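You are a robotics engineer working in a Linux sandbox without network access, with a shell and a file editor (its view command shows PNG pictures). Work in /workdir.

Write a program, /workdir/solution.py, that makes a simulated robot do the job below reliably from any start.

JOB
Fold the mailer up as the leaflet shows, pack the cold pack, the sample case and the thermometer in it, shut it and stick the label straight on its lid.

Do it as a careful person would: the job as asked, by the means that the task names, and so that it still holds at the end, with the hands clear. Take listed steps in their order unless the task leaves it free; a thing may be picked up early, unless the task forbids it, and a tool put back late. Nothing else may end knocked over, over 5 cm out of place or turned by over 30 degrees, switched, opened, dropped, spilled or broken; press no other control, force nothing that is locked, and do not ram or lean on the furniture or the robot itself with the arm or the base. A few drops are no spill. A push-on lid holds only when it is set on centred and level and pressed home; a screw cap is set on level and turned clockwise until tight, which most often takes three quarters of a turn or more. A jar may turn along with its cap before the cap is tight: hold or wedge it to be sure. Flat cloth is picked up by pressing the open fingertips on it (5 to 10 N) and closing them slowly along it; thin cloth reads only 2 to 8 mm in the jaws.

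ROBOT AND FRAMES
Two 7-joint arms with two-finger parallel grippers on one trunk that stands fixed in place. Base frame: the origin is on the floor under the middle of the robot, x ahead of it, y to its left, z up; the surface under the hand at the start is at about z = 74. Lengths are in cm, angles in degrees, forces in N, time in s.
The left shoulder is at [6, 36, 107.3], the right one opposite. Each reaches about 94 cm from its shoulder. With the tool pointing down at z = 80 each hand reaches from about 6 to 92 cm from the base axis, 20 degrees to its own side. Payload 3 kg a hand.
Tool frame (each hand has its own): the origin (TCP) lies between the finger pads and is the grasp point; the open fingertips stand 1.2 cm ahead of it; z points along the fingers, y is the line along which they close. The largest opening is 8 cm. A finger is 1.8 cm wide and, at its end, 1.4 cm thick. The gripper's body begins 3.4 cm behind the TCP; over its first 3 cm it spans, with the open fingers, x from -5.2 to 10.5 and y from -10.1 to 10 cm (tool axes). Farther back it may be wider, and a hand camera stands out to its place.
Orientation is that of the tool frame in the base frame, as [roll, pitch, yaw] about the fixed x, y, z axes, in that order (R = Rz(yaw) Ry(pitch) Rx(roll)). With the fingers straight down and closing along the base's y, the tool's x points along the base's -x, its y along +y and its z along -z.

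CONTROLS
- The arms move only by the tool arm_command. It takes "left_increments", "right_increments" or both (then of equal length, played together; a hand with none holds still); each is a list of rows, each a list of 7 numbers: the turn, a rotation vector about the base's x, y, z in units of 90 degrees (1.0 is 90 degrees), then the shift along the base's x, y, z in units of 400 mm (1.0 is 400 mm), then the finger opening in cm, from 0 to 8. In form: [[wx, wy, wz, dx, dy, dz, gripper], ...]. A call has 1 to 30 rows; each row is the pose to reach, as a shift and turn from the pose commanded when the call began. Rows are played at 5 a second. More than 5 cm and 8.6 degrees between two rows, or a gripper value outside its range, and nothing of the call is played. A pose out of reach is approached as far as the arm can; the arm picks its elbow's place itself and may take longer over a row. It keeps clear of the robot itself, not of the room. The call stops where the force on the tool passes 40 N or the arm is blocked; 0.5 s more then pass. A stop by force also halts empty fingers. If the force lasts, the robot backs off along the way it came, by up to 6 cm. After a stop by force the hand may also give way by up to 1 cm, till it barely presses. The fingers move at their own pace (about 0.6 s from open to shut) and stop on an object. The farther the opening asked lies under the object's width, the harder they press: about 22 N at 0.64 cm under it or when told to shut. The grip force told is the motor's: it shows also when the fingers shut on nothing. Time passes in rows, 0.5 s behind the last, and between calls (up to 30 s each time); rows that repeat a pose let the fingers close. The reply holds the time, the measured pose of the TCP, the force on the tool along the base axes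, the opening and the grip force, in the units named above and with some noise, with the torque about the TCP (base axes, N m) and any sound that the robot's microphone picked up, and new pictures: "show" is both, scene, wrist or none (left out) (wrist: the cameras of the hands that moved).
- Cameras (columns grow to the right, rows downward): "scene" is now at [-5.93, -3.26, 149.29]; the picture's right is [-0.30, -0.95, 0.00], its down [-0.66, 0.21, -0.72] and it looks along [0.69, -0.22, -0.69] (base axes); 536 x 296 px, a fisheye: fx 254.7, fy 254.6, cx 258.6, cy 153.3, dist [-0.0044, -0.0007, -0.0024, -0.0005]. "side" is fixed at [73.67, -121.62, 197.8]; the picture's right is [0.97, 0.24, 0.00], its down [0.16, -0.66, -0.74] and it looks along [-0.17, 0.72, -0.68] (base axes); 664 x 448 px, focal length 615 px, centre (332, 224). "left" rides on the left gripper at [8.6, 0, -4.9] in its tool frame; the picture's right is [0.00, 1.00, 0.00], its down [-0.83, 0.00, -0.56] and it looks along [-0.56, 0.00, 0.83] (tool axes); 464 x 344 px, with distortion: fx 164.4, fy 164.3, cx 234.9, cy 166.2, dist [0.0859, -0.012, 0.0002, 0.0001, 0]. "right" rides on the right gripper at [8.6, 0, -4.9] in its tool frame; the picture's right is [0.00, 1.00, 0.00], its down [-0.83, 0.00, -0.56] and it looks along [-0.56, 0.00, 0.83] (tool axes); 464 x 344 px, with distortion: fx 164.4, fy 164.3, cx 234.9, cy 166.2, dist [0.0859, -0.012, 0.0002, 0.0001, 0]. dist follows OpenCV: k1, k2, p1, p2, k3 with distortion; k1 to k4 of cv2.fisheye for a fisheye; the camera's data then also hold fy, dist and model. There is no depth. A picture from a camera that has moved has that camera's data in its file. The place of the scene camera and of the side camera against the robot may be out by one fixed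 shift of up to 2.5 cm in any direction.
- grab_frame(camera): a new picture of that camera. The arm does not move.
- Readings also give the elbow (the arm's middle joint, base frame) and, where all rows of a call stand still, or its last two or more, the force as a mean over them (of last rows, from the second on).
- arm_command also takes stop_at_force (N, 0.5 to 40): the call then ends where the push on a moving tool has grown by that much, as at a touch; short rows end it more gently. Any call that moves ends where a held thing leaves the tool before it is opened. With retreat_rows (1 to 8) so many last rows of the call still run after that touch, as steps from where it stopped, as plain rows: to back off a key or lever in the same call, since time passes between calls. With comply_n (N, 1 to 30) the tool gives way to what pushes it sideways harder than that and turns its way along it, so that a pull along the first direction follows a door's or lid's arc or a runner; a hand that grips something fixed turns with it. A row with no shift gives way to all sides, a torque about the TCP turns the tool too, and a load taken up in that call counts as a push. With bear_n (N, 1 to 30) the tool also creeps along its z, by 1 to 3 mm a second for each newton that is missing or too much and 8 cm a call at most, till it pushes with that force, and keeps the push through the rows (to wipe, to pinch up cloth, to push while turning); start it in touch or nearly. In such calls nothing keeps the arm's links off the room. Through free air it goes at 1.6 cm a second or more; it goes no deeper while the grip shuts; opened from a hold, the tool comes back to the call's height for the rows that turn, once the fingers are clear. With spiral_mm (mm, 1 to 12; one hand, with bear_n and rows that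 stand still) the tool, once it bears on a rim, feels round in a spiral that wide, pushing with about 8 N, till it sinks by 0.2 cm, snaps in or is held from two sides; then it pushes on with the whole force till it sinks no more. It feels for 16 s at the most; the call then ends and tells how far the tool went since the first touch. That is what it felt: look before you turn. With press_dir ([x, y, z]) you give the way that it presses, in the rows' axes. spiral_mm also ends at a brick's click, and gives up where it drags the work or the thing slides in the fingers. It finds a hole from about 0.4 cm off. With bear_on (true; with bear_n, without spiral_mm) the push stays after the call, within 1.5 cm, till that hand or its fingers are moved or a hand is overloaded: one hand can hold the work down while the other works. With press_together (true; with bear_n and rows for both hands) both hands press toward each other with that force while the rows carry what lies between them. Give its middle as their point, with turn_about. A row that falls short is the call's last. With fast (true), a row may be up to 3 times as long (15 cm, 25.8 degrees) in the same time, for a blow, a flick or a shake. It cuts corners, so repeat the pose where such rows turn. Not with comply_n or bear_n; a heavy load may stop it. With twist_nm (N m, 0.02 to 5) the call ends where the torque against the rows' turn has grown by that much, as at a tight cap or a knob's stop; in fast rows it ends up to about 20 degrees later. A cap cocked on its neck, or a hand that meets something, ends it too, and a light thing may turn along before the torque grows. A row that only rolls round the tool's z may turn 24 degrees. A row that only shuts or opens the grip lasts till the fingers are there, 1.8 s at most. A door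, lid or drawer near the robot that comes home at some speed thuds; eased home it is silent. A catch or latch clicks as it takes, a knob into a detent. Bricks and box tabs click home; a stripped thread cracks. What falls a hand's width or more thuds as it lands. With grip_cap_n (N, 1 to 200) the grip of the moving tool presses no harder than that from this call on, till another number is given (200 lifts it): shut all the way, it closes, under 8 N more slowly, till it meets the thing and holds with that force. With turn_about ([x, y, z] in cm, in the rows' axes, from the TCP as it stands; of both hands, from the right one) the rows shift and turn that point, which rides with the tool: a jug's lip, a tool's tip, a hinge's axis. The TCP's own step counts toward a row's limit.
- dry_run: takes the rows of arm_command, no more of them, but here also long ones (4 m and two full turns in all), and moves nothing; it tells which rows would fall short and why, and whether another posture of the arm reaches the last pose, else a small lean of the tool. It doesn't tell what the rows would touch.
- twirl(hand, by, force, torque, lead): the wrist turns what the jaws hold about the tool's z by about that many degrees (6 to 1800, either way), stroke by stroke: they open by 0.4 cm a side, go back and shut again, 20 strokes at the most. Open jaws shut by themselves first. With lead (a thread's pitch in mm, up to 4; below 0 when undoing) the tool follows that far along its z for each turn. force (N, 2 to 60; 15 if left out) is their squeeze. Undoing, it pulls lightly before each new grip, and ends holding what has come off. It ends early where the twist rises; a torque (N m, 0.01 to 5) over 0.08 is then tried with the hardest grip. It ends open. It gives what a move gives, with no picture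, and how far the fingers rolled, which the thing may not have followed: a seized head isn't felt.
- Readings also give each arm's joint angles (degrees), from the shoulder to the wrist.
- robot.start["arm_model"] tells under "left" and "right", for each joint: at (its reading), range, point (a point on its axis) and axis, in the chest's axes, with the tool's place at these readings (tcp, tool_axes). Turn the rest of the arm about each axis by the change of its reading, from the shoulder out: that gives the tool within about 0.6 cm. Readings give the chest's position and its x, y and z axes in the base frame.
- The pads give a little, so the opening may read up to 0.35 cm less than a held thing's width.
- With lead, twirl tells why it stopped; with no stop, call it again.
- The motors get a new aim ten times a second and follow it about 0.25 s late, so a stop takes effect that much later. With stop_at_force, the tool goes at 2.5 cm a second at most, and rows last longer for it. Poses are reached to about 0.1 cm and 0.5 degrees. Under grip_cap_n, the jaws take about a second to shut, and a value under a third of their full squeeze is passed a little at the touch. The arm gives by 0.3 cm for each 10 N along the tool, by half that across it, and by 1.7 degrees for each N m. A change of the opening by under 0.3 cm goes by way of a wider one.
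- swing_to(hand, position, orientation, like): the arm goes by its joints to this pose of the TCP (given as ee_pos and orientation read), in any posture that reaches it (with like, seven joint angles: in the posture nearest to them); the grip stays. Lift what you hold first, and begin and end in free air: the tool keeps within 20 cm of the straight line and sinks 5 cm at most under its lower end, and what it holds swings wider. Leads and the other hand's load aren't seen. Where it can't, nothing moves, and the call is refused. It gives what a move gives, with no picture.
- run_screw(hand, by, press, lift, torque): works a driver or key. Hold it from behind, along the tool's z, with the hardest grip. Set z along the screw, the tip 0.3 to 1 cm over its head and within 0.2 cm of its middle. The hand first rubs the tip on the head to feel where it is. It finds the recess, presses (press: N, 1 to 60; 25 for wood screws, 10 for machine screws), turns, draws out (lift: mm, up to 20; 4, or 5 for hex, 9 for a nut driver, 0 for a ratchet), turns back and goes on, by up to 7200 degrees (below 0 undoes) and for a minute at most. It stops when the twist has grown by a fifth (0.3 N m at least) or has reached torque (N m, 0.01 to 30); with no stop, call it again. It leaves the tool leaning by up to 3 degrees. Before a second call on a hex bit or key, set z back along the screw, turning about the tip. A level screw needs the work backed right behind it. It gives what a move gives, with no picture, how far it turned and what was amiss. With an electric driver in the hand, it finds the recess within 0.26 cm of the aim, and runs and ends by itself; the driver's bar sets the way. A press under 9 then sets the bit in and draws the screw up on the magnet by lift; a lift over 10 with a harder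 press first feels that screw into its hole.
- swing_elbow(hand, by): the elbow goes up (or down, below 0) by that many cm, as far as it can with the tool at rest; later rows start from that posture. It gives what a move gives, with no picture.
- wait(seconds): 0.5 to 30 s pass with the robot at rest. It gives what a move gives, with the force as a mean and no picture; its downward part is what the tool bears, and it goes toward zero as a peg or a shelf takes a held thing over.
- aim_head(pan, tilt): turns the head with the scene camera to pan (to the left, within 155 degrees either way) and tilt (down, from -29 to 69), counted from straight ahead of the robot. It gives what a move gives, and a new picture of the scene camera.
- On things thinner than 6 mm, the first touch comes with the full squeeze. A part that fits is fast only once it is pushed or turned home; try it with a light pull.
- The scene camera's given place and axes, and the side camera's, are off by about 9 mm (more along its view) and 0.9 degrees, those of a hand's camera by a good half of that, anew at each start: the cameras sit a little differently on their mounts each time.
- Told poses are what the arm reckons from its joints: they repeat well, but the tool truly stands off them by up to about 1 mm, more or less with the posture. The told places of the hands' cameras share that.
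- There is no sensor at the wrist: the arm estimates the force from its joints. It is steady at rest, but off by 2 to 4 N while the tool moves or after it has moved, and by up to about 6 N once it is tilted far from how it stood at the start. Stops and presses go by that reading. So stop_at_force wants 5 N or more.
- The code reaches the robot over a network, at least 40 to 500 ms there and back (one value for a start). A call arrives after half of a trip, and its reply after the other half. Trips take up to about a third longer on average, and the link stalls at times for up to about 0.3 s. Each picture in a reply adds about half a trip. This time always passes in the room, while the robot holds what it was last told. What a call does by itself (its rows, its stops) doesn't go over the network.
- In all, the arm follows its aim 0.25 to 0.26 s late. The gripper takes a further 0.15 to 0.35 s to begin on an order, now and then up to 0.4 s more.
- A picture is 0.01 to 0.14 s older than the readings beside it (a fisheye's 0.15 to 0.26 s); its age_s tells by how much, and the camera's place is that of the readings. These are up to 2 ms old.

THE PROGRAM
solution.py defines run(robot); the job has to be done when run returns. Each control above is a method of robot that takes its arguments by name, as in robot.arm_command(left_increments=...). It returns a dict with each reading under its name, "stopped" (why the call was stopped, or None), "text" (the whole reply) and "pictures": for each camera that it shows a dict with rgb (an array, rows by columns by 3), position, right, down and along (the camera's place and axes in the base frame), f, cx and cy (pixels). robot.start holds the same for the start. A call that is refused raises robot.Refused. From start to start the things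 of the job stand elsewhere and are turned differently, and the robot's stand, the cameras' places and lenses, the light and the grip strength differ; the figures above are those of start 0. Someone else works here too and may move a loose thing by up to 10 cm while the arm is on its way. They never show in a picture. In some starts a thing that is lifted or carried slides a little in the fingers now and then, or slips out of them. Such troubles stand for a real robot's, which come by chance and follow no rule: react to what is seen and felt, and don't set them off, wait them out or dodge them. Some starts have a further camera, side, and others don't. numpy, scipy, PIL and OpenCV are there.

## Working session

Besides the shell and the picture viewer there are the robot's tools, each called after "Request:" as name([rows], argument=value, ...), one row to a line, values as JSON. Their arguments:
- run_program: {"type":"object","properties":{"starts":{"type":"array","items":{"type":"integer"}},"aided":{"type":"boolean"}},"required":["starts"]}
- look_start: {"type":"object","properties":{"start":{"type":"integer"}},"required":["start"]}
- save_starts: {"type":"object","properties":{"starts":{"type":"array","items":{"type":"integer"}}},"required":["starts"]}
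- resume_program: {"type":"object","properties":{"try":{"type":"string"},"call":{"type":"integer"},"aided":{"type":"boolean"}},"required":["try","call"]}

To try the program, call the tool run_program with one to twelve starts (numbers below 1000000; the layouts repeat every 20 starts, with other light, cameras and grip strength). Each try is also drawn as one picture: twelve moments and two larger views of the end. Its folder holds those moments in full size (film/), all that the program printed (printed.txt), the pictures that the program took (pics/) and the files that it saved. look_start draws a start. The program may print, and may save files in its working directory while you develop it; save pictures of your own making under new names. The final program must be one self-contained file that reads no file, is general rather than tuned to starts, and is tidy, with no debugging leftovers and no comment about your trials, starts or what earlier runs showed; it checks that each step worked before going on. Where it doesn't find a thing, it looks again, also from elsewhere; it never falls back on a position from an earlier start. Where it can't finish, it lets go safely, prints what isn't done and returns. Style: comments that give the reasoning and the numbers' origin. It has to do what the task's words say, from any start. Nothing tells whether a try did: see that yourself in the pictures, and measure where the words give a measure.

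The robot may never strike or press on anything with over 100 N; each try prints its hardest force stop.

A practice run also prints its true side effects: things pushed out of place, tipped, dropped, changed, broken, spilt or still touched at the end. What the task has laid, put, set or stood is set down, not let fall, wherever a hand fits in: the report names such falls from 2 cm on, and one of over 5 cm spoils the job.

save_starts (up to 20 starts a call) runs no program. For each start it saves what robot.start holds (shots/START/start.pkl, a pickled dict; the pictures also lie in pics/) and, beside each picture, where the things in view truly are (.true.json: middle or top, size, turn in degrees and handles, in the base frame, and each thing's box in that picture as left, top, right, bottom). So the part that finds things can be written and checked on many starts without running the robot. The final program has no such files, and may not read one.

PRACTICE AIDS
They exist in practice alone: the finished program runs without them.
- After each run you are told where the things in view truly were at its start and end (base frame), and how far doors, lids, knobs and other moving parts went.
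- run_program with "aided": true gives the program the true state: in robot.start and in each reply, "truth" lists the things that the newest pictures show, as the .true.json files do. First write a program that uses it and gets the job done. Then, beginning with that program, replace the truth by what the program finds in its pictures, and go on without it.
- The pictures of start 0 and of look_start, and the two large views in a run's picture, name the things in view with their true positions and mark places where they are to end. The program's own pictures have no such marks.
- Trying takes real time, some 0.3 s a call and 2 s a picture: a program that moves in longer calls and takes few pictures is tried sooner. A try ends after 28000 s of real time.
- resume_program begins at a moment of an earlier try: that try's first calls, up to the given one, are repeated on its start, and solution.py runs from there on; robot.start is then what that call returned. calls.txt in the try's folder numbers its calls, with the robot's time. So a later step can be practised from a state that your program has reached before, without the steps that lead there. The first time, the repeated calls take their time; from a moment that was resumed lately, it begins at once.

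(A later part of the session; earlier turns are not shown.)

```bash
cd /workdir; cat src/p7_pack.py
```

```text
# ------------------------------------------------------------------ packing, shutting, labelling

# Per item: the fingertips' height over its foot when it is gripped; in the box its u, the hand's
# lean (which lifts the hand's body over the nearer side wall) and the fingertips' height.
STOWAGE = {'cold pack': (0.45, 4.6, 11, 1.9), 'sample case': (0.45, -4.6, -11, 1.9),
           'thermometer': (0.55, 0, 0, 2.55)}
HAND_RADIUS = 11.5   # out to the camera's corner
# Hands that lean away from the wall (three), from the robot (one) and from the box (two).
LEANS = [axes(*azimuths, 30) for azimuths in ((90, -70), (-110, -70), (-90, -55), (0, 0), (-90, 90), (90, 90))]


class Packer(Folder):
    """Packs the box and shuts it."""

    def __init__(self, rig):
        super().__init__(rig)
        self.picked_at = None   # where the left hand took up the item that it carries
        self.inside = None      # what the box looked like inside before that item

    def cramped(self, name, pose):
        """By how much the left hand at an item is too near the wall, the mailer or the other items."""
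        blocks = hand_shape(pose.grip)
        corners = pose.tip + np.concatenate(blocks) @ pose.R.T
        card = np.concatenate([rim(panel) for panel in mailer_shape(self.folds)])
        card = (self.box.point(card) - pose.tip) @ pose.R
        to_card = min(np.maximum(block.min(0) - card, card - block.max(0)).max(1).min() for block in blocks[:3])
        to_items = self.room_for(name, corners[corners[:, 2] < TABLE_Z + 1.5]).min(initial=9)
        return max(0, 1.5 - self.wall + corners[:, 1].max(), 1.2 - to_card, 0.3 - 3 * to_items)

    def easiest(self, name, poses, stroke=0):
        """The easiest of some poses for the left hand at an item, and its strain."""
        def strain(pose):
            way = self.gate(pose, 16), raised(pose, 6), pose, pose._replace(tip=pose.tip + stroke)
            return HARD * self.cramped(name, pose) + self.rig.posture('left', *way)[1]
        return min(((pose, strain(pose)) for pose in poses), key=lambda option: option[1])

    def grasps(self, name):
        return [self.items[name].pose(STOWAGE[name][0] * Z, axes(camera), ITEMS[name][0] + 2.2)
                for camera in (90, -90)]

    def free_spot(self, name, room):
        """A near spot for an item, with a clear way to it, where the left hand gets its fingers round it."""
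        item, (width, length, _) = self.items[name], ITEMS[name]
        room = np.minimum(self.room_for(name), room).astype(np.float32)
        reach = np.linalg.norm((GRID - self.rig.arms['left'].shoulder)[..., :2], axis=-1)
        spots = GRID[self.table_top(7) & (GRID_Y < self.wall - HAND_RADIUS - 1) & (GRID_Y > 18)
                     & (reach > 35) & (reach < 68)]
        room = sample(room, (np.linspace(item.origin, spots, 12) - GRID[0, 0])[..., 1::-1])   # along each way
        cost = (10 * np.maximum(0, np.hypot(width, length) / 2 + 2 - room[-1])
                + np.linalg.norm(spots - item.origin, axis=1) * (1 + 3 * np.maximum(0, length / 2 - room).mean(0)))
        return spots[cost.argmin()]

    def gate(self, pose, height):
        """The nearest pose at a height where the left hand can turn, off the wall and its shoulder."""
        return pose._replace(tip=BASE.point([max(pose.tip[0], 43), min(pose.tip[1], self.wall - 17), height]))

    def reach_item(self, name, pose, stroke=0):
        """Brings the left hand over an item and looks again; tells whether it still lies there."""
        rig, item, hover = self.rig, self.items[name], raised(pose, 6)

        def come_over():
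            if rig.distance({'left': hover}) > 12:
                self.leave_table(16)
                rig.swing('left', self.gate(hover, 16), hover, pose, pose._replace(tip=pose.tip + stroke))
            rig.move('left', hover._replace(grip=8), rest=2)
        come_over()
        if not self.spot_item(name, rig.look('left'), distance_to(GRID, item, footprint(ITEMS[name])) < 5):
            self.leave_table(16)
            self.find_item(name)
            if apart(item, self.items[name], 180) < 3:   # it was only hard to see from close by
                come_over()
        return apart(item, self.items[name], 180) < 3

    def leave_table(self, height):
        """Lifts the left hand over the items (2 cm high), and only then away from the wall."""
        if self.rig.aim['left'].tip[2] < TABLE_Z + height:
            self.rig.rise('left', 4)
            self.rig.move('left', self.gate(self.rig.aim['left'], height), step=2.5)

    def draw_out(self, name):
        """The hand can't stand upright over this item: draws it out under its leaning fingertips."""
        item, (width, length, height) = self.items[name], ITEMS[name]
        mailer = [rect(-22, 22, -9, 14)] if self.locked else FLAT   # the box with room for a hand, or the blank
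        spot = self.free_spot(name, distance_to(GRID, self.box, mailer))
        leading_end = np.clip(item.local(spot)[1], 2 - length / 2, length / 2 - 2)
        contact = item.point([0, leading_end, height + 0.4])
        poses = [Pose(contact + R @ (np.sign(R[2].round(2)) * [HALF_WIDTH, FINGER, 0]), R, 0) for R in LEANS]
        pose, _ = self.easiest(name, poses, spot - item.origin)
        if self.reach_item(name, pose, spot - item.origin):
            pose = pose._replace(tip=pose.tip + self.items[name].origin - item.origin)
            self.rig.press('left', pose, 4, (width - height) * (name in self.fallen))
            self.rig.shift('left', spot - self.items[name].origin, step=0.3)
            self.rig.rise('left', 7)
            self.items[name] = Frame(*spot[:2], item.yaw)

    def pick(self, name):
        """Grips an item across its width, after a last look from close by; it may have been moved."""
        rig = self.rig
        for _ in range(6):
            pose, strain = self.easiest(name, self.grasps(name))
            if strain > HARD / 4:
                self.draw_out(name)
            elif self.reach_item(name, pose):
                pose, strain = self.easiest(name, [min(self.grasps(name), key=lambda p: rig.distance({'left': p}))])
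                if strain < HARD:
                    rig.move('left', raised(pose, 3), pose, step=1.5)
                    rig.grip('left', 0)
                    self.picked_at = pose
                    return self.feel_item(name)
        raise Failed(f'the hand does not get at the {name}')

    def feel_item(self, name):
        """The item's width in the fingers. One that has fallen on its edge fits under the lid that way too."""
        width = self.rig.opening('left')
        if min(abs(width - size) for size in ITEMS[name][::2]) > 0.5:
            self.fallen.add(name)
            raise Failed(f'the {name} is not in the fingers')
        return width

    def release(self, by):
        self.picked_at = None
        self.rig.grip('left', self.rig.opening('left') + by)

    def put_back(self):
        """Sets a carried item down where it came from."""
        rig, pose = self.rig, self.picked_at
        if pose and rig.opening('left') > 1:
            above = Pose(pose.tip + 3 * Z, pose.R, 0)
            if rig.distance({'left': above}) > 6:
                self.leave_table(12)
                rig.swing('left', self.gate(above, 12), above)
            rig.move('left', above)
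            rig.touch('left', 3)
            self.release(1.5)
        self.picked_at = None

    def clearance(self):
        """How far each point of the grid is from where the mailer is, or is going to be folded."""
        place, room = self.box.place(), distance_to(GRID, self.box, [rect(-5, 5, -16, 0)])
        for step in ('back wall', 'left flap', 'right ears', 'left roll'):
            for place in [place] + self.way(place, step):
                room = np.minimum(room, distance_to(GRID, Frame(*place), FLAT if step == 'back wall' else FLAPS))
        return room

    def make_way(self):
        """Sets aside the items that the blank would run into as it is turned and folded."""
        room, now = self.clearance(), distance_to(GRID, self.box, FLAT)
        for name in sorted(self.items, key=lambda name: -self.items[name].origin[1]):
            under = distance_to(GRID, self.items[name], footprint(ITEMS[name])) < 0.5
            if room[under].min() < min(1, now[under].min() - 0.3):
                self.pick(name)
                item, spot = self.items[name], self.free_spot(name, room)
                for by in (3 * Z, spot - item.origin, -2 * Z):   # just over the other items
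                    self.rig.shift('left', by, step=1.5)
                self.feel_item(name)
                self.rig.touch('left', 0.95)
                self.release(1.6)
                self.items[name] = Frame(*spot[:2], item.yaw)
                self.leave_table(12)
        self.rig.home('left')

    def look_inside(self):
        """The tints at each square centimetre inside the box, always seen from the same place."""
        view = self.rig.look_at('left', self.box.point([0, 0, 2]), self.box.yaw - 90, 22, 34)
        spots = np.dstack(np.meshgrid(np.arange(-8.5, 9), np.arange(-5., 6), 2))
        return sample(view.tints(), view.project(self.box.point(spots)))

    def in_box(self, name, width):
        """Whether the inside has changed over much of an item's area; glare spoils its own colour."""
        now = self.look_inside()
        changed = np.linalg.norm((now - self.inside) * [1, 1, 0.4], axis=-1) > 0.25
        if changed.sum() < 0.5 * width * ITEMS[name][1]:
            return False
        self.inside = now
        return True

    def pack(self, name):
        """Sets an item down in the box, with the right camera watching where the box stands."""
        rig, (_, u, lean, z) = self.rig, STOWAGE[name]
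        self.watch('right')
        if self.inside is None:
            self.inside = self.look_inside()
        if name not in self.items and self.in_box(name, ITEMS[name][0]):
            print(f'The {name} has left the fingers early, and lies in the box.')
            return
        self.find_item(name)
        self.pick(name)
        del self.items[name]
        R = axes(-90, 180, lean)
        self.leave_table(12)
        for spot in ([-28, -4, 12], [u, -1, 10]):   # it turns at the first, clear of the lid's wing
            self.feel_item(name)
            box = self.approach('left', lambda box: box.pose(spot, R))
        width = self.feel_item(name)
        rig.move('left', box.pose([u, 0.4, 9], R), box.pose([u, 0.4, z + 2.4], R), step=1.5)
        rig.touch('left', 2.4, 8)
        self.release(0.55)   # just enough: the side wall is right behind the finger
        rig.draw_back('left', 9)
        rig.move('left', box.pose([-8, -6, 22], axes(-90), 8))
        if not self.in_box(name, width):
            raise Failed(f'the {name} is not in the box')

    def take_side(self, hand):
        """Has a hand hold the box by a side wall, at the work place, with the front and the lid free."""
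        if self.holder != hand:
            self.let_go()
            self.watch(hand)
            box = self.approach(hand, lambda box: side_pose(box, hand, 4, 7))
            self.rig.move(hand, side_pose(box, hand, 4, 4), side_pose(box, hand, 3))
            self.pinch(hand, side_pose(box, hand), 3 * CARD)
        self.carry(self.way(self.box.place(), 'box'))
        self.watch(OTHER[hand])

    def fold_wing(self, hand):
        """Pushes a wing round and pinches it nearly flat on the lid; it then stays square."""
        self.take_side(OTHER[hand])
        rig, box = self.rig, self.box
        aside = raised(wing_pose(box, hand, 0, -4, 3), 6)
        rig.swing(hand, aside._replace(tip=aside.tip - 7 * box.R[:, 1]))
        rig.move(hand, aside, wing_pose(box, hand, 0, 1.2, 3), wing_pose(box, hand, 0, 1.2))
        rig.move(hand, *[wing_pose(box, hand, a) for a in (15, 30, 50, 70, 90, 110, 130, 155)], step=0.6)
        rig.move(hand, lid_edge_pose(box, hand, 6.3, -0.45, 1.05), rest=3)
        rig.move(hand, *[wing_pose(box, hand, a) for a in (155, 130, 110, 91)],
                 wing_pose(box, hand, 90, 0, 2), step=0.6)
        rig.move(hand, aside._replace(tip=aside.tip - 7 * box.R[:, 1]))
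        self.folds[hand + ' wing'] = 90
        self.check(hand, **{hand + '_wing': 75})

    def fold_tuck(self):
        """Creases the tuck far enough for a finger to get behind it."""
        self.take_side('left')
        rig, box = self.rig, self.box
        rig.move('right', tuck_pinch_pose(box, 90, 0, 6, 9), tuck_pinch_pose(box, 90, 0, 6))
        if abs(rig.grip('right', 0) - CARD) > 0.2:
            raise Failed('the fingers have missed the tuck')
        rig.move('right', *[tuck_pinch_pose(box, *angles) for angles in
                            ((92, 15), (98, 35), (105, 55), (112, 72), (95, 35))], turn=4)
        rig.grip('right', 3)
        rig.draw_back('right', 6)
        self.folds['tuck'] = 32
        self.check('right', tuck=22)

    def shut_lid(self):
        """One finger on the tuck brings the lid down and steers the tuck in behind the front wall."""
        rig = self.rig
        if self.folds['lid'] < 15:
            self.take_side('right')
            self.let_go()
        self.watch('left')
        box = self.approach('left', lambda box: box.pose([0, 9, 28], axes(180)))
        if self.crowding(box.place(), [rect(-11, 11, 0, 16)]) > 1.5:
            raise Failed('there is no room for a hand behind the box')

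        def steer(*stages):   # a lid that is partly down already is taken from where it is
            way = [tuck_push_pose(box, min(lid, 95 - self.folds['lid']), max(tuck, self.folds['tuck']), *gap)
                   for lid, tuck, *gap in stages]
            rig.move('left', *way, step=0.6, turn=4)

        def backstop(u, v, z):   # the right hand keeps the box from sliding away under that push
            return box.pose([u, 7.55 + v, 5.3 + z], axes(90, 90, 28), 8)
        steer((95, 33, 1), (95, 38), (93, 52), (90, 68), (87, 86), (82, 97), (72, 106), (56, 110))
        rig.swing('right', backstop(26, 2, 14))
        rig.move('right', backstop(0, 2.5, 3), backstop(0, 1.5, 0))
        rig.move('right', backstop(0, 0, 0), step=0.5)
        steer((46, 112), (36, 112), (27, 112), (22, 109), (19, 105))
        # The tuck is in. The fingers go down before the wall, so that the hand's body shuts the lid.
        rig.move('left', *[box.pose([0, -10.2, z], rot(X, 5) @ axes(180, 180, lean))
                           for z, lean in ((6.5, 20), (2.6, 0))], step=0.4, turn=3)
        rig.touch('left', 1.8, 12)
        rig.rise('left', 16)
        rig.move('right', backstop(0, 2.5, 3), backstop(26, 2, 14))
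        self.folds.update(lid=90, tuck=89)
        self.locked.update(back=90)
        self.check('left', lid=84, tuck=75)


# The label is held 1.5 cm from its free end, sloping down from the fingers: the least slope at
# which the hand's body clears the table.
PINCH, SLOPE = -3.25, 42


class Labeller(Packer):
    """Takes the label from its feeder to the lid."""

    def __init__(self, rig):
        super().__init__(rig)
        self.hold = None   # of the label in the right hand: its shift (u, v), and the hand's turn on it

    def label_pose(self, frame, v, z, grip=0):
        """The pose that brings the label's pinched spot to (v, z) over a frame, in line with it."""
        *shift, turn = self.hold
        return frame.pose([0, v, z] - rot(X, -SLOPE) @ [*shift, 0],
                          rot(X, 90 - SLOPE) @ axes(180 * (turn > 0), 0, turn), grip)

    def label_place(self):
        """As in the leaflet: upright on the lid, a little right of its middle."""
        return Frame(*self.box.point(1.5 * X)[:2], self.box.yaw, TABLE_Z + LID_TOP)

    def peel_label(self):
        """Pinches the label's free end, rising so that the lower finger clears the feeder, and peels it up."""
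        rig = self.rig
        rig.home('left')

        def astride(back, grip, up=0):
            return self.label_pose(self.label, -2.35 - back * cosd(SLOPE), back * sind(SLOPE) + up, grip)

        def way_in():
            above = astride(3.5, 5, 5)
            return above._replace(tip=above.tip - 8 * above.R[:, 2]), above, astride(3.5, 5), astride(1.2, 5)

        def strain(turn):   # the fingers come from the left corner: the arm can't get straight before the feeder
            self.hold = (0, 0, turn)
            return abs(turn) + rig.posture('right', *way_in(), astride(0, 0, 8))[1]
        self.see_label()
        self.hold = (0, 0, min((-45, -54, -62, -70), key=strain))
        rig.swing('right', *way_in())
        rig.move('right', *way_in(), step=1)
        rig.move('right', astride(1.2, 2.5, 0.2), rest=3)
        rig.move('right', astride(1.2, 0, 0.6), rest=3)
        rig.move('right', *[self.label_pose(self.label, *spot) for spot in
                            ((-3.25, 1.8), (-2.95, 2.8), (-2.45, 4.8), (-2.25, 7.8))], step=0.3)
        rig.draw_back('right', 8)

    def holds_label(self):
        return self.hold is not None and self.rig.opening('right') < 0.15

    def inspect(self, hover):
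        """The left camera, from behind, measures the box's place and how the label sits in the hand."""
        for azimuth, pitch, distance in ((15, 0, 36), (25, -10, 38), (5, 10, 38)):
            view = self.rig.look_at('left', hover.point(-3 * Z), azimuth, pitch, distance)
            held = hover.hinged(PINCH, -SLOPE)

            def draw(values):
                u, v, turn, droop = values
                corners = (block_shape(LABEL)[0] - PINCH * Y) @ (rot(X, -droop) @ rot(Z, turn)).T
                return [view.pixels([corners + [u, v + PINCH, 0]], held)]
            guesses = itertools.product((-1, 0, 1), (0, 1), range(-40, 41, 10), (0, 10))
            guess = max(guesses, key=lambda values: view.votes['paper'][
                fill(view.votes['paper'].shape, [draw(values)[0][0] / 2]) > 0].sum())
            off, share = fit_outline([view], 'paper', draw, guess, np.array([1, 0.5, 10, 5]), (5, 4, 3))
            if self.see_box(view) and share > 0.6:
                return off[:3]
        raise Failed('the label is not in sight in the fingers')

    def stick_label(self):
        """The far end lands first, and the label bends as the fingers come down."""
        rig, place = self.rig, self.label_place()
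        rig.travel('right', self.label_pose(place, -0.8, 9))
        rig.move('right', *[self.label_pose(place, *spot) for spot in
                            ((-0.8, 6.3), (-1.95, 5), (-2.75, 3.6), (-3.1, 2.5), (-3.15, 1.8))], step=0.3)
        # The glue clings to the lower finger too, so the other hand pins the far end down first.
        pin = place.pose([0, 3.1, 1.2], axes(90, 90, 35), 1.5)
        rig.travel('left', raised(pin, 6))
        rig.press('left', pin, 5)
        rig.move('right', self.label_pose(place, -2.75, 2.25, 1.2), rest=3)
        rig.move('right', self.label_pose(place, -8, 2.25, 1.2), step=0.25)
        self.hold = None
        rig.draw_back('right', 6)
        rig.draw_back('left', 16)

    def lay_label(self):
        """Lines the label up over the lid, till neither it nor the box has shifted, and sticks it on."""
        if not self.holds_label():
            self.watch('left')
            self.peel_label()
        for _ in range(3):
            place = self.label_place()
            hover = Frame(*place.point(2.25 * Y)[:2], place.yaw, place.origin[2] + 10)
            self.rig.travel('right', self.label_pose(hover, PINCH, 0))
            u, v, turn = self.inspect(hover)
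            self.hold = np.add(self.hold, (u, v, -turn))
            if apart(place, self.label_place()) < 1 and abs(turn) < 5:
                break
        self.stick_label()

    def press_label(self):
        """Presses the label down all along, so that it holds, and checks that it has stayed straight."""
        rig = self.rig
        for hand in HANDS:
            rig.rise(hand, 16)
            rig.home(hand)
        label = self.see_stuck_label()
        rig.travel('left', label.pose([0, 3.8, 6], axes(-90), 2))
        for v in (3.8, 1.9, 0, -1.9, -3.8):   # a fingertip's width at a time, toward the loose end
            rig.move('left', label.pose([0, v, 2.5], axes(-90), 2), label.pose([0, v, 0.6], axes(-90), 2))
            rig.touch('left', 1.5, 6)
            rig.rise('left', 9)
        self.see_stuck_label()

    def see_stuck_label(self):
        """The label's frame on the lid, if the lid is still shut and the label lies straight on it."""
        self.rig.rise('left', 18)
        self.check('left', lid=82)
        place = self.label_place()
        for turn, pitch in ((-90, 25), (-135, 10)):
            view = self.rig.look_at('left', place.origin, place.yaw + turn, pitch, 26)
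            label, share = fit_block(view, 'paper', LABEL, place, 2)
            if share > 0.6 and abs(wrap(label.yaw - place.yaw, 180)) < 8 and apart(label, place, 180) < 4:
                return Frame(*label.origin[:2], place.yaw, place.origin[2])
        raise Failed('the label does not lie straight on the lid')
```

```bash
cd /workdir; cp solution_091.py solution.py; cat src/p3_rig.py
```

```text
# ---------------------------------------------------------------------------------------- arms

FULL_GRIP = 200      # this cap on the grip's force lifts it
EASY, HARD = 5, 80   # marks on the scale of Arm.strain
NECK = (-6, 0)       # where the robot's head stands, between the elbows
LOST_LOAD = 'left the tool'   # a harmless stop: card that turns between the fingers causes it too


def cut_up(ways, step=4.0, turn=8.0):
    """Cuts the hands' ways into rows of at most `step` cm and `turn` degrees, kept in time."""
    count = max(map(len, ways.values()))
    ways = {hand: way + way[-1:] * (count - len(way)) for hand, way in ways.items()}
    rows = []
    for i in range(count - 1):
        legs = {h: (way[i], way[i + 1], turn_between(way[i].R, way[i + 1].R)) for h, way in ways.items()}
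        parts = int(np.ceil(max(max(np.linalg.norm(b.tip - a.tip) / step, np.linalg.norm(w) / turn, 1)
                                for a, b, w in legs.values())))
        for k in np.arange(1, parts + 1) / parts:
            rows.append({h: Pose(a.tip + k * (b.tip - a.tip),
                                 Rotation.from_rotvec(k * w, degrees=True).as_matrix() @ a.R, b.grip)
                         for h, (a, b, w) in legs.items()})
    return rows


class Arm:
    """One arm's kinematics, to foresee where the robot is going to put its joints and its elbow."""

    def __init__(self, hand, start):
        self.hand, self.model = hand, start['arm_model'][hand]
        self.chest = np.array(start['chest position'])
        self.shoulder = self.chest + self.model['point'][0]
        self.low, self.high = np.transpose(self.model['range'])

    def forward(self, joints):
        """The fingertips' place, the tool axes, a point on each joint, and the Jacobian."""
        model, R, shift, points, pivots = self.model, np.eye(3), self.chest, [], []
        for point, axis, angle in zip(np.array(model['point']), model['axis'], joints - model['at']):
            points.append(R @ point + shift)
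            pivots.append(R @ axis)
            R = R @ rot(axis, angle)
            shift = points[-1] - R @ point
        R, tcp = R @ np.transpose(model['tool_axes']), R @ model['tcp'] + shift
        tip = tcp + TIP * R[:, 2]
        return tip, R, np.array(points), np.c_[np.radians(np.cross(pivots, tip - points)), pivots].T

    def line(self, joints):
        """The middles of balls, 11 cm wide, that fill the shoulder (2), elbow, forearm (5) and wrist."""
        tip, R, points, jacobian = self.forward(joints)
        pivots = SIGN[self.hand] * jacobian[3:].T   # the left arm is the right one's mirror image
        forearm = np.array([(-32, 0), (-24, 1), (-16, 5), (-8, 7), (0, 7.5), (0, 0)]) @ pivots[4:6]
        return np.vstack([points[0] + np.outer([-6, 6], pivots[1]), points[3], points[4] + forearm,
                          tip - np.outer([25, 19, 13], R[:, 2])])

    def solve(self, joints, pose):
        """Joint angles for a pose, or None. Like the robot, it changes them as little as it can."""
        for _ in range(40):
            tip, R, _, jacobian = self.forward(joints)
            error = np.r_[pose.tip - tip, turn_between(R, pose.R)]
            if abs(error).max() < 0.05:
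                return joints
            change = np.linalg.pinv(jacobian) @ error
            joints = joints + change / max(1, abs(change).max() / 15)
        return None

    def elbow_way(self, joints, sign, count):
        """A chain of postures, 10 degrees apart, that leave the hand where it is."""
        pose, way = Pose(*self.forward(joints)[:2], 0), None
        for _ in range(count):
            free = np.linalg.svd(self.forward(joints)[3])[2][-1]
            way = free * (sign if way is None else np.sign(free @ way))
            joints = self.solve(joints + 10 * way, pose)
            if joints is None:
                return
            yield joints

    def postures(self, pose):
        """Joint angles for a pose, all round the elbow's circle; some are past the joints' ends."""
        middle = (self.low + self.high) / 2
        for forearm, wrist in ((0, 55), (150, -10)):   # close to the shoulder, the wrist has to flip over
            first = self.solve(np.array([20, 10, 0, 125, forearm, wrist, -45.]), pose)
            if first is not None:
                for joints in (first, *self.elbow_way(first, 1, 25), *self.elbow_way(first, -1, 25)):
                    yield wrap(joints - middle) + middle

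    def strain(self, joints, other):
        """How awkward a posture is, beside the other arm's line. From HARD on it is not to be had."""
        line, play = self.line(joints), np.minimum(joints - self.low, self.high - joints)
        # Each margin is 0 at its limit and 1 where it begins to matter. The room's wall stands
        # 17.5 cm beside the left shoulder, and an elbow bulges by 11.
        margins = np.r_[(play - 1) / 6, (abs(self.shoulder[1]) + 6.5 - abs(line[2, 1])) / 5,
                        np.hypot(*line[2, :2] - NECK) / 12 - 1, (cdist(line, other).min() - 11) / 4,
                        (cdist(line[:2], line[4:]).min() - 12) / 4]
        twist = (joints[2] / 25) ** 2 + (joints[4] / 30) ** 2   # of the upper arm and of the forearm
        return HARD * np.sum(np.maximum(0, 1 - margins) ** 2) + twist

    def relief(self, joints, other, worth):
        """The postures that lead to a nearby easier one, if that takes off enough strain."""
        strain = self.strain(joints, other)
        options = [(strain - worth, [])]
        for sign in (1, -1) if strain > worth else ():
            chain = []
            for posture in self.elbow_way(joints, sign, 12):
                chain, there = chain + [posture], self.strain(posture, other)
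                if there > strain + 3:
                    break
                options.append((there + 0.4 * len(chain), chain))
        return min(options, key=lambda option: option[0])[1]

    def follow(self, joints, pose, other):
        """The posture for a next pose (or None), and whether the robot would find it by itself.

        Near a singular posture its joints race, and may end up with the wrist flipped over.
        """
        own_choice = self.solve(joints, pose)
        if own_choice is None or abs(own_choice - joints).max() < 25:
            return own_choice, True
        return min([own_choice, *self.postures(pose)],
                   key=lambda near: np.linalg.norm(near - joints) + self.strain(near, other)), False

    def forecast(self, joints, poses, other):
        """The worst strain on a way, with the elbow swung as the need arises."""
        worst = 0
        for pose in poses:
            before, (joints, _) = joints, self.follow(joints, pose, other)
            if joints is None or abs(joints - before).max() > 60 or worst > 2 * HARD:
                return np.inf
            joints = [joints, *self.relief(joints, other, EASY)][-1]
            worst = max(worst, self.strain(joints, other))
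        return worst


class Rig:
    """Moves the hands to absolute poses; the robot itself only takes steps from its last aim."""

    def __init__(self, robot):
        self.robot = robot
        self.reading = robot.start
        self.arms = {hand: Arm(hand, robot.start) for hand in HANDS}
        self.mount = {hand: np.zeros(6) for hand in HANDS}   # each camera's error, once measured
        self.cast = {hand: np.zeros(3) for hand in HANDS}    # the table top's tints in each camera
        self.aim = {hand: self.pose(hand) for hand in HANDS}
        self.clicks = 0

    def pose(self, hand):
        R = Rotation.from_euler('xyz', self.reading[hand + '_orientation'], degrees=True).as_matrix()
        return Pose(self.reading[hand + '_ee_pos'] + TIP * R[:, 2], R, self.opening(hand))

    def opening(self, hand):
        return self.reading[hand + '_opening']

    def force(self, hand):
        return np.array(self.reading[hand + '_contact_force'])

    def joints(self, hand):
        return np.array(self.reading[hand + '_joint angles'])

    def line(self, hand):
        return self.arms[hand].line(self.joints(hand))

    def shape(self):
        """Blocks round both hands and forearms, which hide things from the cameras."""
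        blocks, ball = [], 7.5 * np.r_[np.eye(3), -np.eye(3)]
        for hand in HANDS:
            pose, line = self.pose(hand), self.line(hand)
            blocks += [pose.tip + block @ pose.R.T for block in hand_shape(pose.grip)]
            blocks += [np.r_[a + ball, b + ball] for a, b in zip(line[2:], line[3:-1])]
        return blocks

    def posture(self, hand, pose, *then):
        """The easiest joint angles for a pose and a way on from there (or None), and their strain."""
        arm, other = self.arms[hand], self.line(OTHER[hand])
        way = [row[hand] for row in cut_up({hand: [pose, *then]})]
        kinds = []
        for joints in sorted(arm.postures(pose), key=lambda joints: arm.strain(joints, other)):
            if len(kinds) < 1 + 3 * bool(then) and all(np.linalg.norm(joints - kind) > 80 for kind in kinds):
                kinds.append(joints)
        return min(((joints, arm.forecast(joints, [pose] + way, other) + k) for k, joints in enumerate(kinds)),
                   key=lambda option: option[1], default=(None, np.inf))

    def sync(self, *hands):
        """Aims where the hands stand, as the robot does with both of them after any stop."""
        for hand in hands:
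            self.aim[hand] = self.pose(hand)._replace(grip=self.aim[hand].grip)

    def play(self, rows, **options):
        """One call of the robot. Returns why it stopped, if it did."""
        for hand in rows[0]:
            start = self.aim[hand]
            options[hand + '_increments'] = [
                [*turn_between(start.R, p.R) / 90,
                 *(p.tip - start.tip - TIP * (p.R - start.R)[:, 2]) / 40, float(np.clip(p.grip, 0, 8))]
                for p in (row[hand] for row in rows)]
        self.reading = self.robot.arm_command(**options)
        self.aim.update(rows[-1])
        self.clicks += self.reading['text'].count('click')
        if self.reading['stopped']:
            self.sync(*HANDS)
        return self.reading['stopped']

    def easy_rows(self, rows, worth):
        """Swings the elbows, if the first row needs that; tells how many rows then go without it.

        Left to itself, a wrist that is pushed toward its shoulder swivels round like a castor,
        into the other arm's way, and an elbow wanders out to the wall.
        """
        joints = {hand: self.joints(hand) for hand in HANDS}
        for count, row in enumerate(rows):
            for hand, arm in sorted(self.arms.items(), key=lambda entry: entry[0] not in row):
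                other = self.arms[OTHER[hand]].line(joints[OTHER[hand]])
                before = joints[hand]
                if hand in row:
                    joints[hand], smooth = arm.follow(before, row[hand], other)
                    if joints[hand] is None or abs(joints[hand] - before).max() > 60:
                        raise Failed('a pose is out of reach')
                    if not smooth:
                        if count:
                            return count
                        self.go_by_joints(hand, row[hand], joints[hand])
                for joints[hand] in arm.relief(joints[hand], other, worth):
                    if count:
                        return count
                    self.go_by_joints(hand, self.aim[hand], joints[hand])
                if arm.strain(joints[hand], other) > max(1.5 * HARD, arm.strain(before, other) + 1):
                    raise Failed('the arm cannot go that way')
        return len(rows)

    def together(self, ways, step=4.0, turn=8.0, rest=0):
        """Moves hands through lists of poses, then lets them rest for some rows."""
        rows = cut_up({hand: [self.aim[hand], *way] for hand, way in ways.items()}, step, turn)
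        rows += rows[-1:] * rest
        aims, restarts = dict(self.aim), 0
        while rows:
            call = rows[:self.easy_rows(rows[:30], EASY if step > 0.7 else 4 * EASY)]   # fine work is left in peace
            stopped = self.play(call)
            # Card that slips under a resting hand reads as a knock. Go on, and give that hand its push back.
            harmless = stopped and (LOST_LOAD in stopped or 'force' in stopped and
                                    any(f'({hand} hand)' in stopped for hand in HANDS if hand not in ways))
            if harmless and restarts < 4:
                restarts += 1
                rows = [{**aims, **row} for row in rows[np.argmin([self.distance(row) for row in call]):]]
                continue
            if stopped:
                raise Failed('the arm stopped: ' + stopped)
            if 'out of reach' in self.reading['text']:
                short = self.distance(call[-1])
                for hand in ways:
                    if f'{hand} hand out of reach' in self.reading['text']:
                        self.sync(hand)
                if short > 1:
                    raise Failed('a pose is out of reach')
            rows = rows[len(call):]

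    def distance(self, row):
        """How far the hands are from a row; 5 degrees count as 1 cm."""
        return max(np.linalg.norm(p.tip - self.pose(h).tip)
                   + np.linalg.norm(turn_between(p.R, self.pose(h).R)) / 5 for h, p in row.items())

    def move(self, hand, *poses, **pace):
        self.together({hand: list(poses)}, **pace)

    def shift(self, hand, by, **pace):
        self.move(hand, self.aim[hand]._replace(tip=self.aim[hand].tip + by), **pace)

    def travel(self, hand, pose):
        """Goes through free air: straight if that is easy, or if there is no room to swing."""
        height = min(self.aim[hand].tip[2], pose.tip[2]) - TABLE_Z   # a swing may dip by up to 5 cm
        way = [row[hand] for row in cut_up({hand: [self.aim[hand], pose]})]
        strain = self.arms[hand].forecast(self.joints(hand), way, self.line(OTHER[hand]))
        if height > 8.5 and strain > (HARD / 3 if height > 11 else HARD):
            self.swing(hand, pose)
        self.move(hand, pose)

    def rise(self, hand, height):
        """Goes up to a height over the table; from 12 cm on, the arm has room to change its posture."""
        for stop in (min(12, height), height):
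            aim = self.aim[hand]
            if aim.tip[2] < TABLE_Z + stop - 0.1:
                self.travel(hand, aim._replace(tip=np.r_[aim.tip[:2], TABLE_Z + stop]))

    def draw_back(self, hand, by):
        self.shift(hand, -by * self.aim[hand].R[:, 2])

    def grip(self, hand, opening):
        self.move(hand, self.aim[hand]._replace(grip=opening), rest=3)
        return self.opening(hand)

    def squeeze(self, hand, force, opening=0):
        """Sets the grip's greatest force from now on, and works the fingers with it."""
        self.play([{hand: self.aim[hand]._replace(grip=opening)}] * 7, grip_cap_n=force)

    def touch(self, hand, depth, force=5):
        """Lowers the hand till it feels a force; returns the fingertips' height, or None."""
        down = raised(self.aim[hand], -depth)
        rows = cut_up({hand: [self.aim[hand], down]}, 0.08)   # a stop comes 0.25 s late: 1 mm at this pace
        for i in range(0, len(rows), 30):
            if self.play(rows[i:i + 30], stop_at_force=force):
                return self.pose(hand).tip[2] - TABLE_Z
        return None

    def trim(self, hand, pose):
        """Moves to a pose and takes out the millimetre by which the arm may miss it."""
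        self.move(hand, pose, step=0.15)
        for _ in range(2):
            error = pose.tip - self.pose(hand).tip
            if abs(error[2]) > 0.025 or np.linalg.norm(error) > 0.07:
                self.shift(hand, error, step=0.15)

    def press(self, hand, pose, force, doubt=0):
        """Pushes with the fingertips on what lies about 0.4 cm under a pose, or up to `doubt` higher."""
        self.move(hand, raised(pose, 6), raised(pose, doubt))
        free = self.force(hand)
        if self.touch(hand, 1.5 + doubt) is None:
            raise Failed('the fingers met nothing')
        for share in (0.5, 0.9, 1):   # arm and card give 0.45 cm for 10 N; any side push is let out
            self.shift(hand, 0.045 * (self.force(hand) - free - share * force * Z), step=0.15)

    def swing(self, hand, pose, *then):
        """Goes through free air by the joints, into the easiest posture for what is to follow."""
        joints, strain = self.posture(hand, pose, *then)
        if strain > 2 * HARD:
            raise Failed('a pose is out of reach')
        if not self.go_by_joints(hand, pose, joints):
            self.move(hand, pose._replace(grip=self.aim[hand].grip))

    def go_by_joints(self, hand, pose, joints):
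        """Tells whether the robot has found a way into that posture."""
        try:
            self.reading = self.robot.swing_to(
                hand=hand, position=(pose.tip - TIP * pose.R[:, 2]).tolist(), like=joints.tolist(),
                orientation=Rotation.from_matrix(pose.R).as_euler('xyz', degrees=True).tolist())
        except self.robot.Refused:
            return False
        self.aim[hand], stopped = pose._replace(grip=self.aim[hand].grip), self.reading['stopped']
        if stopped:
            other = {OTHER[hand]: self.aim[OTHER[hand]]}
            self.sync(*HANDS)
            if LOST_LOAD not in stopped:
                raise Failed('the arm stopped: ' + stopped)
            self.play([other])
        return not stopped

    def home(self, hand):
        """Parks a hand on its own side, above the raised lid's height, with its elbow up."""
        aim, side = self.aim[hand], -SIGN[hand]
        outward = 8 + 22 * max(0, side * aim.R[1, 2])   # farther if its wrist leans toward the other arm
        self.travel(hand, aim._replace(tip=BASE.point([50, side * min(side * aim.tip[1] + outward, 31), 28])))
        self.swing(hand, BASE.pose([47, 31 * side, 28], axes(180), aim.grip))

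    def look(self, hand):
        self.reading = {**self.reading, **self.robot.grab_frame(camera=hand)}
        return View(self.reading['pictures'][hand], hand, self)

    def look_at(self, hand, target, azimuth, pitch, distance):
        """Takes a picture of a point. The camera looks straight down at a pitch of 34 degrees."""
        R = axes(azimuth, azimuth + 180, pitch)
        camera = target - distance * R @ CAMERA_ALONG
        tip = camera - R @ (CAMERA_AT - TIP * Z)
        # With the wrist under 38 cm from the shoulder, the elbow would swing back toward the wall.
        ahead, aside, _ = tip - 22 * R[:, 2] - self.arms[hand].shoulder
        tip[0] += max(0, np.sqrt(max(0, 38 ** 2 - aside ** 2)) - ahead)
        pose = Pose(tip, R, 8)   # open fingers hide least
        if np.linalg.norm(turn_between(self.aim[hand].R, R)) > 75 or abs(self.joints(hand)[2]) > 15:
            self.swing(hand, pose)
        if self.distance({hand: pose}) > 1:
            self.travel(hand, pose)
        if self.opening(hand) < 7.5:
            self.grip(hand, 8)
        return self.look(hand)
```

```bash
cd /workdir; cat src/p4_scene.py; cat src/p8_run.py
```

```text
# ------------------------------------------------------------------------------- what is where

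GRID = np.stack(np.meshgrid(np.arange(10., 95), np.arange(-60., 65), TABLE_Z, indexing='ij'), -1)[:, :, 0]
GRID_X, GRID_Y = GRID[..., 0], GRID[..., 1]
LID_SHADOW = rect(-12, 12, 6.4, 14)    # behind the box, the table looks as dark as the thermometer
WORK_PLACE = np.array([48, -3, -90])   # both arms reach the mailer well here, with its front to them

# What the card and the hands sweep in each step (mailer's frame), from their sizes and poses.
FLAPS = [rect(-23.5, 23.5, -6.4, 6.4), rect(-16, 16, -9, 17)]
FLAT = [rect(-23.5, 23.5, -6.4, 6.4), rect(-16, 16, -12.7, 23), rect(-9, 9, 23, 31)]
ROOM = {'front wall': [rect(-4, 4, -20.5, 0)],
        'back wall': FLAT + [rect(-23.5, 23.5, 0, 14)],
        'left flap': FLAPS + [rect(-43, 0, -8, 4)],
        'right ears': FLAPS + [rect(0, 29, -17, 0), rect(0, 32, 0, 20)],
        'left roll': FLAPS + [rect(-42, 27, -6, 6)],
        'right flap': [rect(0, 30, -13, 17), rect(0, 36, -9, 5)],
        'box': [rect(-47, 14, -8, 17)]}


def from_above(views, material, height=0):
    """A material's mean rating at each centimetre of a level plane."""
    total, count = 0, 0.1
    for view in views:
        pixels = view.project(GRID + height * Z)
        total = total + sample(view.rating[material] * view.clear, pixels)
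        count = count + sample(view.clear, pixels)
    return total / count


def peak(image, width):
    """Where a grid's mean over a square of this width stands out most, and that mean."""
    mean, surround = (cv2.blur(image.astype(np.float32), (k, k)).ravel() for k in (width, width + 10))
    best = np.argmax(mean - surround / 2)
    return GRID.reshape(-1, 3)[best] * [1, 1, 0], mean[best]


def distance_to(points, frame, rects):
    """How far each point lies outside some rectangles, seen from above; below 0 inside one."""
    local, rects = frame.local(points)[..., None, :2], np.array(rects)
    outside = np.maximum(rects[:, 0] - local, local - rects[:, 2])
    return (np.linalg.norm(np.maximum(outside, 0), axis=-1) + np.minimum(outside.max(-1), 0)).min(-1)


def footprint(size):
    return [block_shape(size)[0][:4, :2]]


def apart(a, b, period=360):
    """How much two frames differ; 5 degrees count as 1 cm."""
    return np.linalg.norm(a.origin - b.origin) + abs(wrap(a.yaw - b.yaw, period)) / 5


def facing(yaw):
    """The mailer's yaw, counted so that a half turn takes its front round by the left."""
    return wrap(yaw + 130) - 130


def best_matches(inside, round_it, rects):
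    """Where rectangles cover most of one rating and have least of another round them, for each 60 degrees."""
    near, matches = GRID[:17, :17] - GRID[8, 8] * [1, 1, 0], []
    for yaw in range(-90, 90, 10):
        gap = distance_to(near, Frame(0, 0, yaw), rects)
        core, ring = ramp(gap, 0.5, -0.5), ramp(abs(gap - 1.5), 1, 0)
        score = cv2.filter2D(inside, -1, core / core.sum()) - cv2.filter2D(round_it, -1, ring / ring.sum())
        matches.append((score.max(), *GRID.reshape(-1, 3)[score.argmax(), :2], yaw))
    return [Frame(*max(matches[k:k + 6])[1:]) for k in (0, 6, 12)]


def fit_block(view, material, size, frame, reach=0):
    """The frame of a block that lies within reach of where it is expected, and how well it fits."""
    shape, place, z = block_shape(size), frame.place(), frame.origin[2]
    if reach:
        place = search(view, material, shape, around(place, reach, 2, range(-90, 90, 30)), z, 1)
    # From close by, rounded edges lie several pixels inside the block's outline.
    scale = np.clip(view.focal[0] / view.depth(frame.origin) / 7, 1, 3)
    place, share = fit_outline([view], material, lambda place: [view.pixels(shape, Frame(*place, z))],
                               place, np.array([1, 1, 20]), np.round(scale * np.array([6, 6, 4, 3])))
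    return Frame(*place, z), share


class Scene:
    """What the pictures have shown of the table and the things on it."""

    def __init__(self, rig):
        self.rig = rig
        self.edge = self.leaflet = None   # x of the table's front edge and of the leaflet's foot
        self.wall = self.leaflet_end = None   # y of the room's wall and of the leaflet's left end
        self.box = self.label = None
        self.folds = {name: 0.0 for name in PANELS if name != 'floor'}
        self.locked = {}                  # the folds that the tabs hold at a known angle
        self.items = {}                   # those that still lie on the table
        self.fallen = set()               # those that have left the fingers, and may stand on an edge

    def find_blank(self, hand):
        """Finds the flat blank, if need be from another place; returns the pictures of it."""
        for x, y in ((48, 10), (56, 2), (44, 20)):
            overview = self.rig.look_at(hand, BASE.point([x, -y * SIGN[hand], 0]), 180, 30, 48)
            views = self.balance_colours(overview) and self.calibrate(overview)
            if views:
                return views
        raise Failed('the flat mailer is not clearly in sight')

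    def balance_colours(self, view):
        """Takes the green table top, within the arms' reach, as a camera's measure for all colours."""
        tints = sample(view.tints(), view.project(GRID))[(abs(GRID_X - 52) < 13) & (abs(GRID_Y) < 40)]
        green = (abs(tints[:, 0] + 0.085) < 0.165) & (tints[:, 1] > -0.1)   # card is redder, the floor bluer
        if green.any():
            self.rig.cast[view.hand] = np.median(tints[green], 0)
            view.set_cast(self.rig.cast[view.hand])
        return green.any()

    def calibrate(self, overview):
        """Seen from four sides, the blank gives both its place and how the camera sits on its mount."""
        rig, hand, blank = self.rig, overview.hand, mailer_shape({})
        place = search(overview, 'card', blank, around([45, 0, 0], 15, 5, range(0, 360, 20)))
        views = [overview] + [rig.look_at(hand, Frame(*place).point(6 * Y), 180 + SIGN[hand] * turn, pitch, 35)
                              for turn, pitch in ((-40, 10), (90, 15), (160, 5))]
        rig.home(hand)

        def draw(values):
            for view in views:
                view.set_mount(values[3:])
            return [view.pixels(blank, Frame(*values[:3])) for view in views]
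        spread = np.array([3, 3, 5, 0.5, 0.5, 0.5, 0.6, 0.6, 0.6])   # the mount's is in the task's text
        values, share = fit_outline(views, 'card', draw, np.r_[place, np.zeros(6)], spread, (12, 9, 6, 4, 3))
        if share < 0.8:   # one of the four pictures disagrees
            return []
        self.box, rig.mount[hand] = Frame(*values[:3]), values[3:]
        return views

    def survey(self):
        """Finds the things, and the bounds of the free table top: its edge, the wall and the leaflet."""
        for hand in HANDS:
            self.rig.home(hand)
        views = self.find_blank('right') + self.find_blank('left')
        views.append(self.rig.look_at('left', BASE.point([46, 30, 0]), 180, 30, 42))
        top = (from_above(views, 'table') > 0.5).astype(np.uint8)
        top = cv2.morphologyEx(top, cv2.MORPH_OPEN, np.ones((5, 5))) > 0
        self.edge = np.quantile(np.where(top, GRID_X, 99).min(0)[top.any(0)], 0.3) - 0.5
        self.wall = np.median(np.where(top, GRID_Y, -99).max(1)[top.any(1)]) + 0.5
        paper = (from_above(views, 'item') > 0.4) & (GRID_X > self.edge + 40)
        self.leaflet = np.quantile(np.where(paper, GRID_X, 99).min(0)[abs(GRID_Y[0]) < 13], 0.3) - 0.5
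        past_foot = (abs(GRID_X - self.leaflet - 4) < 2) & (GRID_Y > 0)
        self.leaflet_end = np.where(top & past_foot, GRID_Y, self.wall).min()
        for name in ITEMS:
            if not self.spot_item(name, views[-1]):
                self.find_item(name)
        self.find_label(views)
        for hand in HANDS:
            self.rig.home(hand)

    def table_top(self, margin):
        """The grid's part that is this far from the table's edge, the wall and the leaflet."""
        beside = (GRID_Y > self.leaflet_end + margin) & (GRID_X < self.leaflet + 12 - margin)
        return ((GRID_X > self.edge + margin) & (GRID_Y < self.wall - margin)
                & (beside | (GRID_X < self.leaflet - margin)))

    def fit_item(self, name, size, view, where):
        """Likely frames of an item, each with the share of its outline that fits and its colour's rating."""
        own, any_item = (from_above([view], kind, size[2] - 0.5) * where for kind in (name, 'item'))
        own *= (self.room_for(name) > 0) * ramp(distance_to(GRID, self.box, [FLOOR]), -3, 5)   # walls cast shade
        for guess in filter(None, best_matches(own, any_item, footprint(size)) + [self.items.get(name)]):
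            frame, share = fit_block(view, 'item', size, guess)
            inside = ramp(distance_to(GRID, frame, footprint(size)), 0, -0.5)
            yield frame, share, np.average(own, weights=inside + 1e-9)

    def spot_item(self, name, view, where=True):
        """Tells whether a picture shows an item on some part of the table, and notes its place."""
        where &= self.table_top(0.5) & (GRID_Y > self.box.origin[1] - 14)
        where &= distance_to(GRID, self.box, [FLOOR, LID_SHADOW]) > 0
        sizes = [ITEMS[name]] + [ITEMS[name][::-1]] * (name in self.fallen)
        frame, share, colour = max((fit for size in sizes for fit in self.fit_item(name, size, view, where)),
                                   key=lambda fit: fit[1] + fit[2])
        unmoved = name in self.items and apart(frame, self.items[name], 180) < 1.5
        found = share > 0.6 and (colour > 0.3 or unmoved)   # glare may hide its colour
        if found:
            self.items[name] = frame
        return found

    def room_for(self, name, points=GRID):
        """How far each point is from the other items."""
        return np.min([distance_to(points, frame, footprint(ITEMS[other]))
                       for other, frame in self.items.items() if other != name] or [99], 0)

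    def find_item(self, name):
        """Looks for an item from one place after another: glare or the fingers may hide it."""
        for x, y in ((46, 30), (60, 38), (44, 16), (64, 22), (46, 0)):
            if self.spot_item(name, self.rig.look_at('left', BASE.point([x, y, 0]), 180, 30, 38)):
                if y < 25:   # going down from here, the hand would meet the raised lid
                    self.rig.home('left')
                return
        raise Failed(f'the {name} is not in sight')

    def find_label(self, views):
        """The label is the white patch over the dark feeder; its free end points away from that."""
        feeder = from_above(views, 'feeder') * (GRID_X > self.edge + 2) * (abs(GRID_Y + 32) < 20)
        place, _ = peak(feeder, 11)
        near = np.hypot(GRID_X - place[0], GRID_Y - place[1]) < 13
        place, _ = peak(from_above(views, 'paper', LABEL_Z - TABLE_Z) * near, 7)
        self.label = Frame(*place, LABEL_Z)
        view = self.see_label()
        turned = Frame(*self.label.place() + [0, 0, 180], LABEL_Z)
        self.label = max(self.label, turned, key=lambda frame: view.cover('feeder', [slab(FEEDER, 0)], frame))

    def see_label(self):
        """Measures the label on its feeder; glare can hide white paper, so it tries from three sides."""
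        for azimuth, pitch, distance in ((180, 30, 24), (225, 15, 28), (150, 10, 32)):
            view = self.rig.look_at('right', self.label.origin, azimuth, pitch, distance)
            frame, share = fit_block(view, 'paper', LABEL, self.label, 4)
            if share > 0.7:
                self.label = frame
                return view
        raise Failed('the label is not in sight on its feeder')

    def fit_box(self, view, place, unsure):
        """Fits the mailer's place and all its folds; the unsure ones may be far off."""
        folds = {**self.folds, **self.locked}
        unsure = [name for name in unsure if name not in self.locked]
        for name in unsure:
            folds[name] += max(range(-120, 21, 10), key=lambda by: view.cover(
                'card', mailer_shape({**folds, name: folds[name] + by}), Frame(*place)) - 0.3 * abs(by)
                if folds[name] + by > -10 else -np.inf)

        def draw(values):
            return [view.pixels(mailer_shape(dict(zip(folds, values[3:]))), Frame(*values[:3]))]
        spread = np.array([1, 1, 3] + [10 if name in unsure else 3 for name in folds])
        return fit_outline([view], 'card', draw, [*place, *folds.values()], spread)

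    def see_box(self, view, *unsure):
        """Tells whether a picture shows the mailer, and notes its place and folds. A true fit passes 0.9."""
        fits = [self.fit_box(view, self.box.place(), unsure)]
        if fits[0][1] < 0.92:   # someone may have moved it, or creases may have sprung back
            moved = search(view, 'card', mailer_shape(self.folds), around(self.box.place(), 10, 5, (-25, 0, 25)))
            creased = [name for name in self.folds if name in unsure or self.folds[name] > 20]
            fits += [self.fit_box(view, *guess) for guess in
                     ((moved, unsure), (self.box.place(), 2 * creased), (moved, 2 * creased))]
        best = max(share for _, share in fits)
        if best > 0.85:   # the earlier fits assume less, so they go first if they are about as good
            values = next(values for values, share in fits if share > best - 0.02)
            self.box, self.folds = Frame(*values[:3]), dict(zip(self.folds, values[3:]))
        return best > 0.85

    def crowding(self, place, rects):
        """By how much the rectangles would come nearer than 1.5 cm to what stands on the table."""
        frame = Frame(*place)
        corners = frame.point(slab(np.concatenate(rects), 0))
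        gaps = [distance_to(self.label.point(slab(rim(FEEDER), 0)), frame, rects).min(),
                self.leaflet - corners[:, 0].max(), self.wall - corners[:, 1].max(),
                frame.point(3 * Y)[0] - self.edge - 10]   # its weight stays well on the table
        return np.maximum(0, 1.5 - np.array(gaps)).sum()

    def roomy(self, place, rects, reach):
        return min(around(place, reach, 1, [0]),
                   key=lambda near: 20 * self.crowding(near, rects) + np.linalg.norm((near - place) * [2, 1, 0]))

    def way(self, start, step):
        """Places that lead the mailer to one with room for a step; none if it has room already."""
        start = np.r_[start[:2], facing(start[2])]
        goal = self.roomy(WORK_PLACE, ROOM[step], 22)
        if self.crowding(start, ROOM[step]) < 0.5 and np.all(abs(start - goal) < [4, 5, 5]):
            return []
        places = [start]
        for left in range(int(np.max(abs(goal - start) / [3, 3, 8])) + 1, 1, -1):
            places.append(self.roomy(places[-1] + (goal - places[-1]) / left,
                                     FLAT if step == 'back wall' else FLAPS, 6 * (step != 'box')))
        return places[1:] + [goal]


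# ------------------------------------------------------------------------------------- the job

TRIES = 5   # for each step: a slip or a thing that someone has moved costs one, and may come again


class Job(Labeller):
    """Runs the steps, and clears the hands after one that failed."""

    def attempt(self, name, step, *args):
        """Tells whether a step got done. Each step looks before it begins, so it can be repeated."""
        for _ in range(TRIES):
            try:
                step(*args)
                return True
            except (Failed, self.rig.robot.Refused) as why:
                print(f'A try to {name} failed: {why}.')
                self.back_off()
        return False

    def back_off(self):
        """Takes both hands off whatever they touch and parks them, as far as that can be done."""
        rig = self.rig
        with suppress(Failed, rig.robot.Refused):
            self.put_back()
        # The upper hand is in the lower one's way, and the mailer is held till the other hand is out.
        for hand in sorted(HANDS, key=lambda hand: (hand == self.holder, -rig.pose(hand).tip[2])):
            with suppress(Failed, rig.robot.Refused):
                rig.sync(hand)
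                if hand == self.holder:
                    self.let_go()
                elif rig.aim[hand].tip[2] < TABLE_Z + 22:
                    if rig.opening(hand) > 0.15:   # thinner than card, it is the label or nothing
                        rig.grip(hand, min(8, rig.opening(hand) + 3))
                    rig.draw_back(hand, 7)
                rig.rise(hand, 22)
                rig.home(hand)

    def give_up(self):
        if self.holds_label():   # it only comes off the finger by being stuck down
            with suppress(Failed, self.rig.robot.Refused):
                self.stick_label()
            self.back_off()


def steps(job):
    """The leaflet's order: end walls, ears, side walls, contents, wings and tuck, lid, label."""
    return [('find the things', job.survey),
            ('make room for the blank', job.make_way),
            ('fold the front wall', job.lift_front_wall),
            ('fold the back wall', job.fold_back_wall),
            ('fold the left ears', job.fold_left_ears),
            ('raise the left flap', job.raise_left_flap),
            ('lock the left side', job.lock_side, 'left'),
            ('fold the right ears', job.fold_right_ears),
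            ('raise the right flap', job.raise_right_flap),
            ('lock the right side', job.lock_side, 'right'),
            ('set the box straight', job.set_box_straight),
            *[(f'pack the {name}', job.pack, name) for name in ITEMS],
            ('fold the right wing', job.fold_wing, 'right'),
            ('fold the tuck', job.fold_tuck),
            ('fold the left wing', job.fold_wing, 'left'),
            ('shut the lid', job.shut_lid),
            ('lay the label on', job.lay_label),
            ('press the label on', job.press_label),
            ('take the hands away', job.back_off)]


def run(robot):
    job = Job(Rig(robot))
    todo = steps(job)
    while todo and job.attempt(*todo[0]):
        del todo[0]
    if todo:
        job.give_up()
        print('Not done: ' + ', '.join(name for name, *_ in todo) + '.')
```

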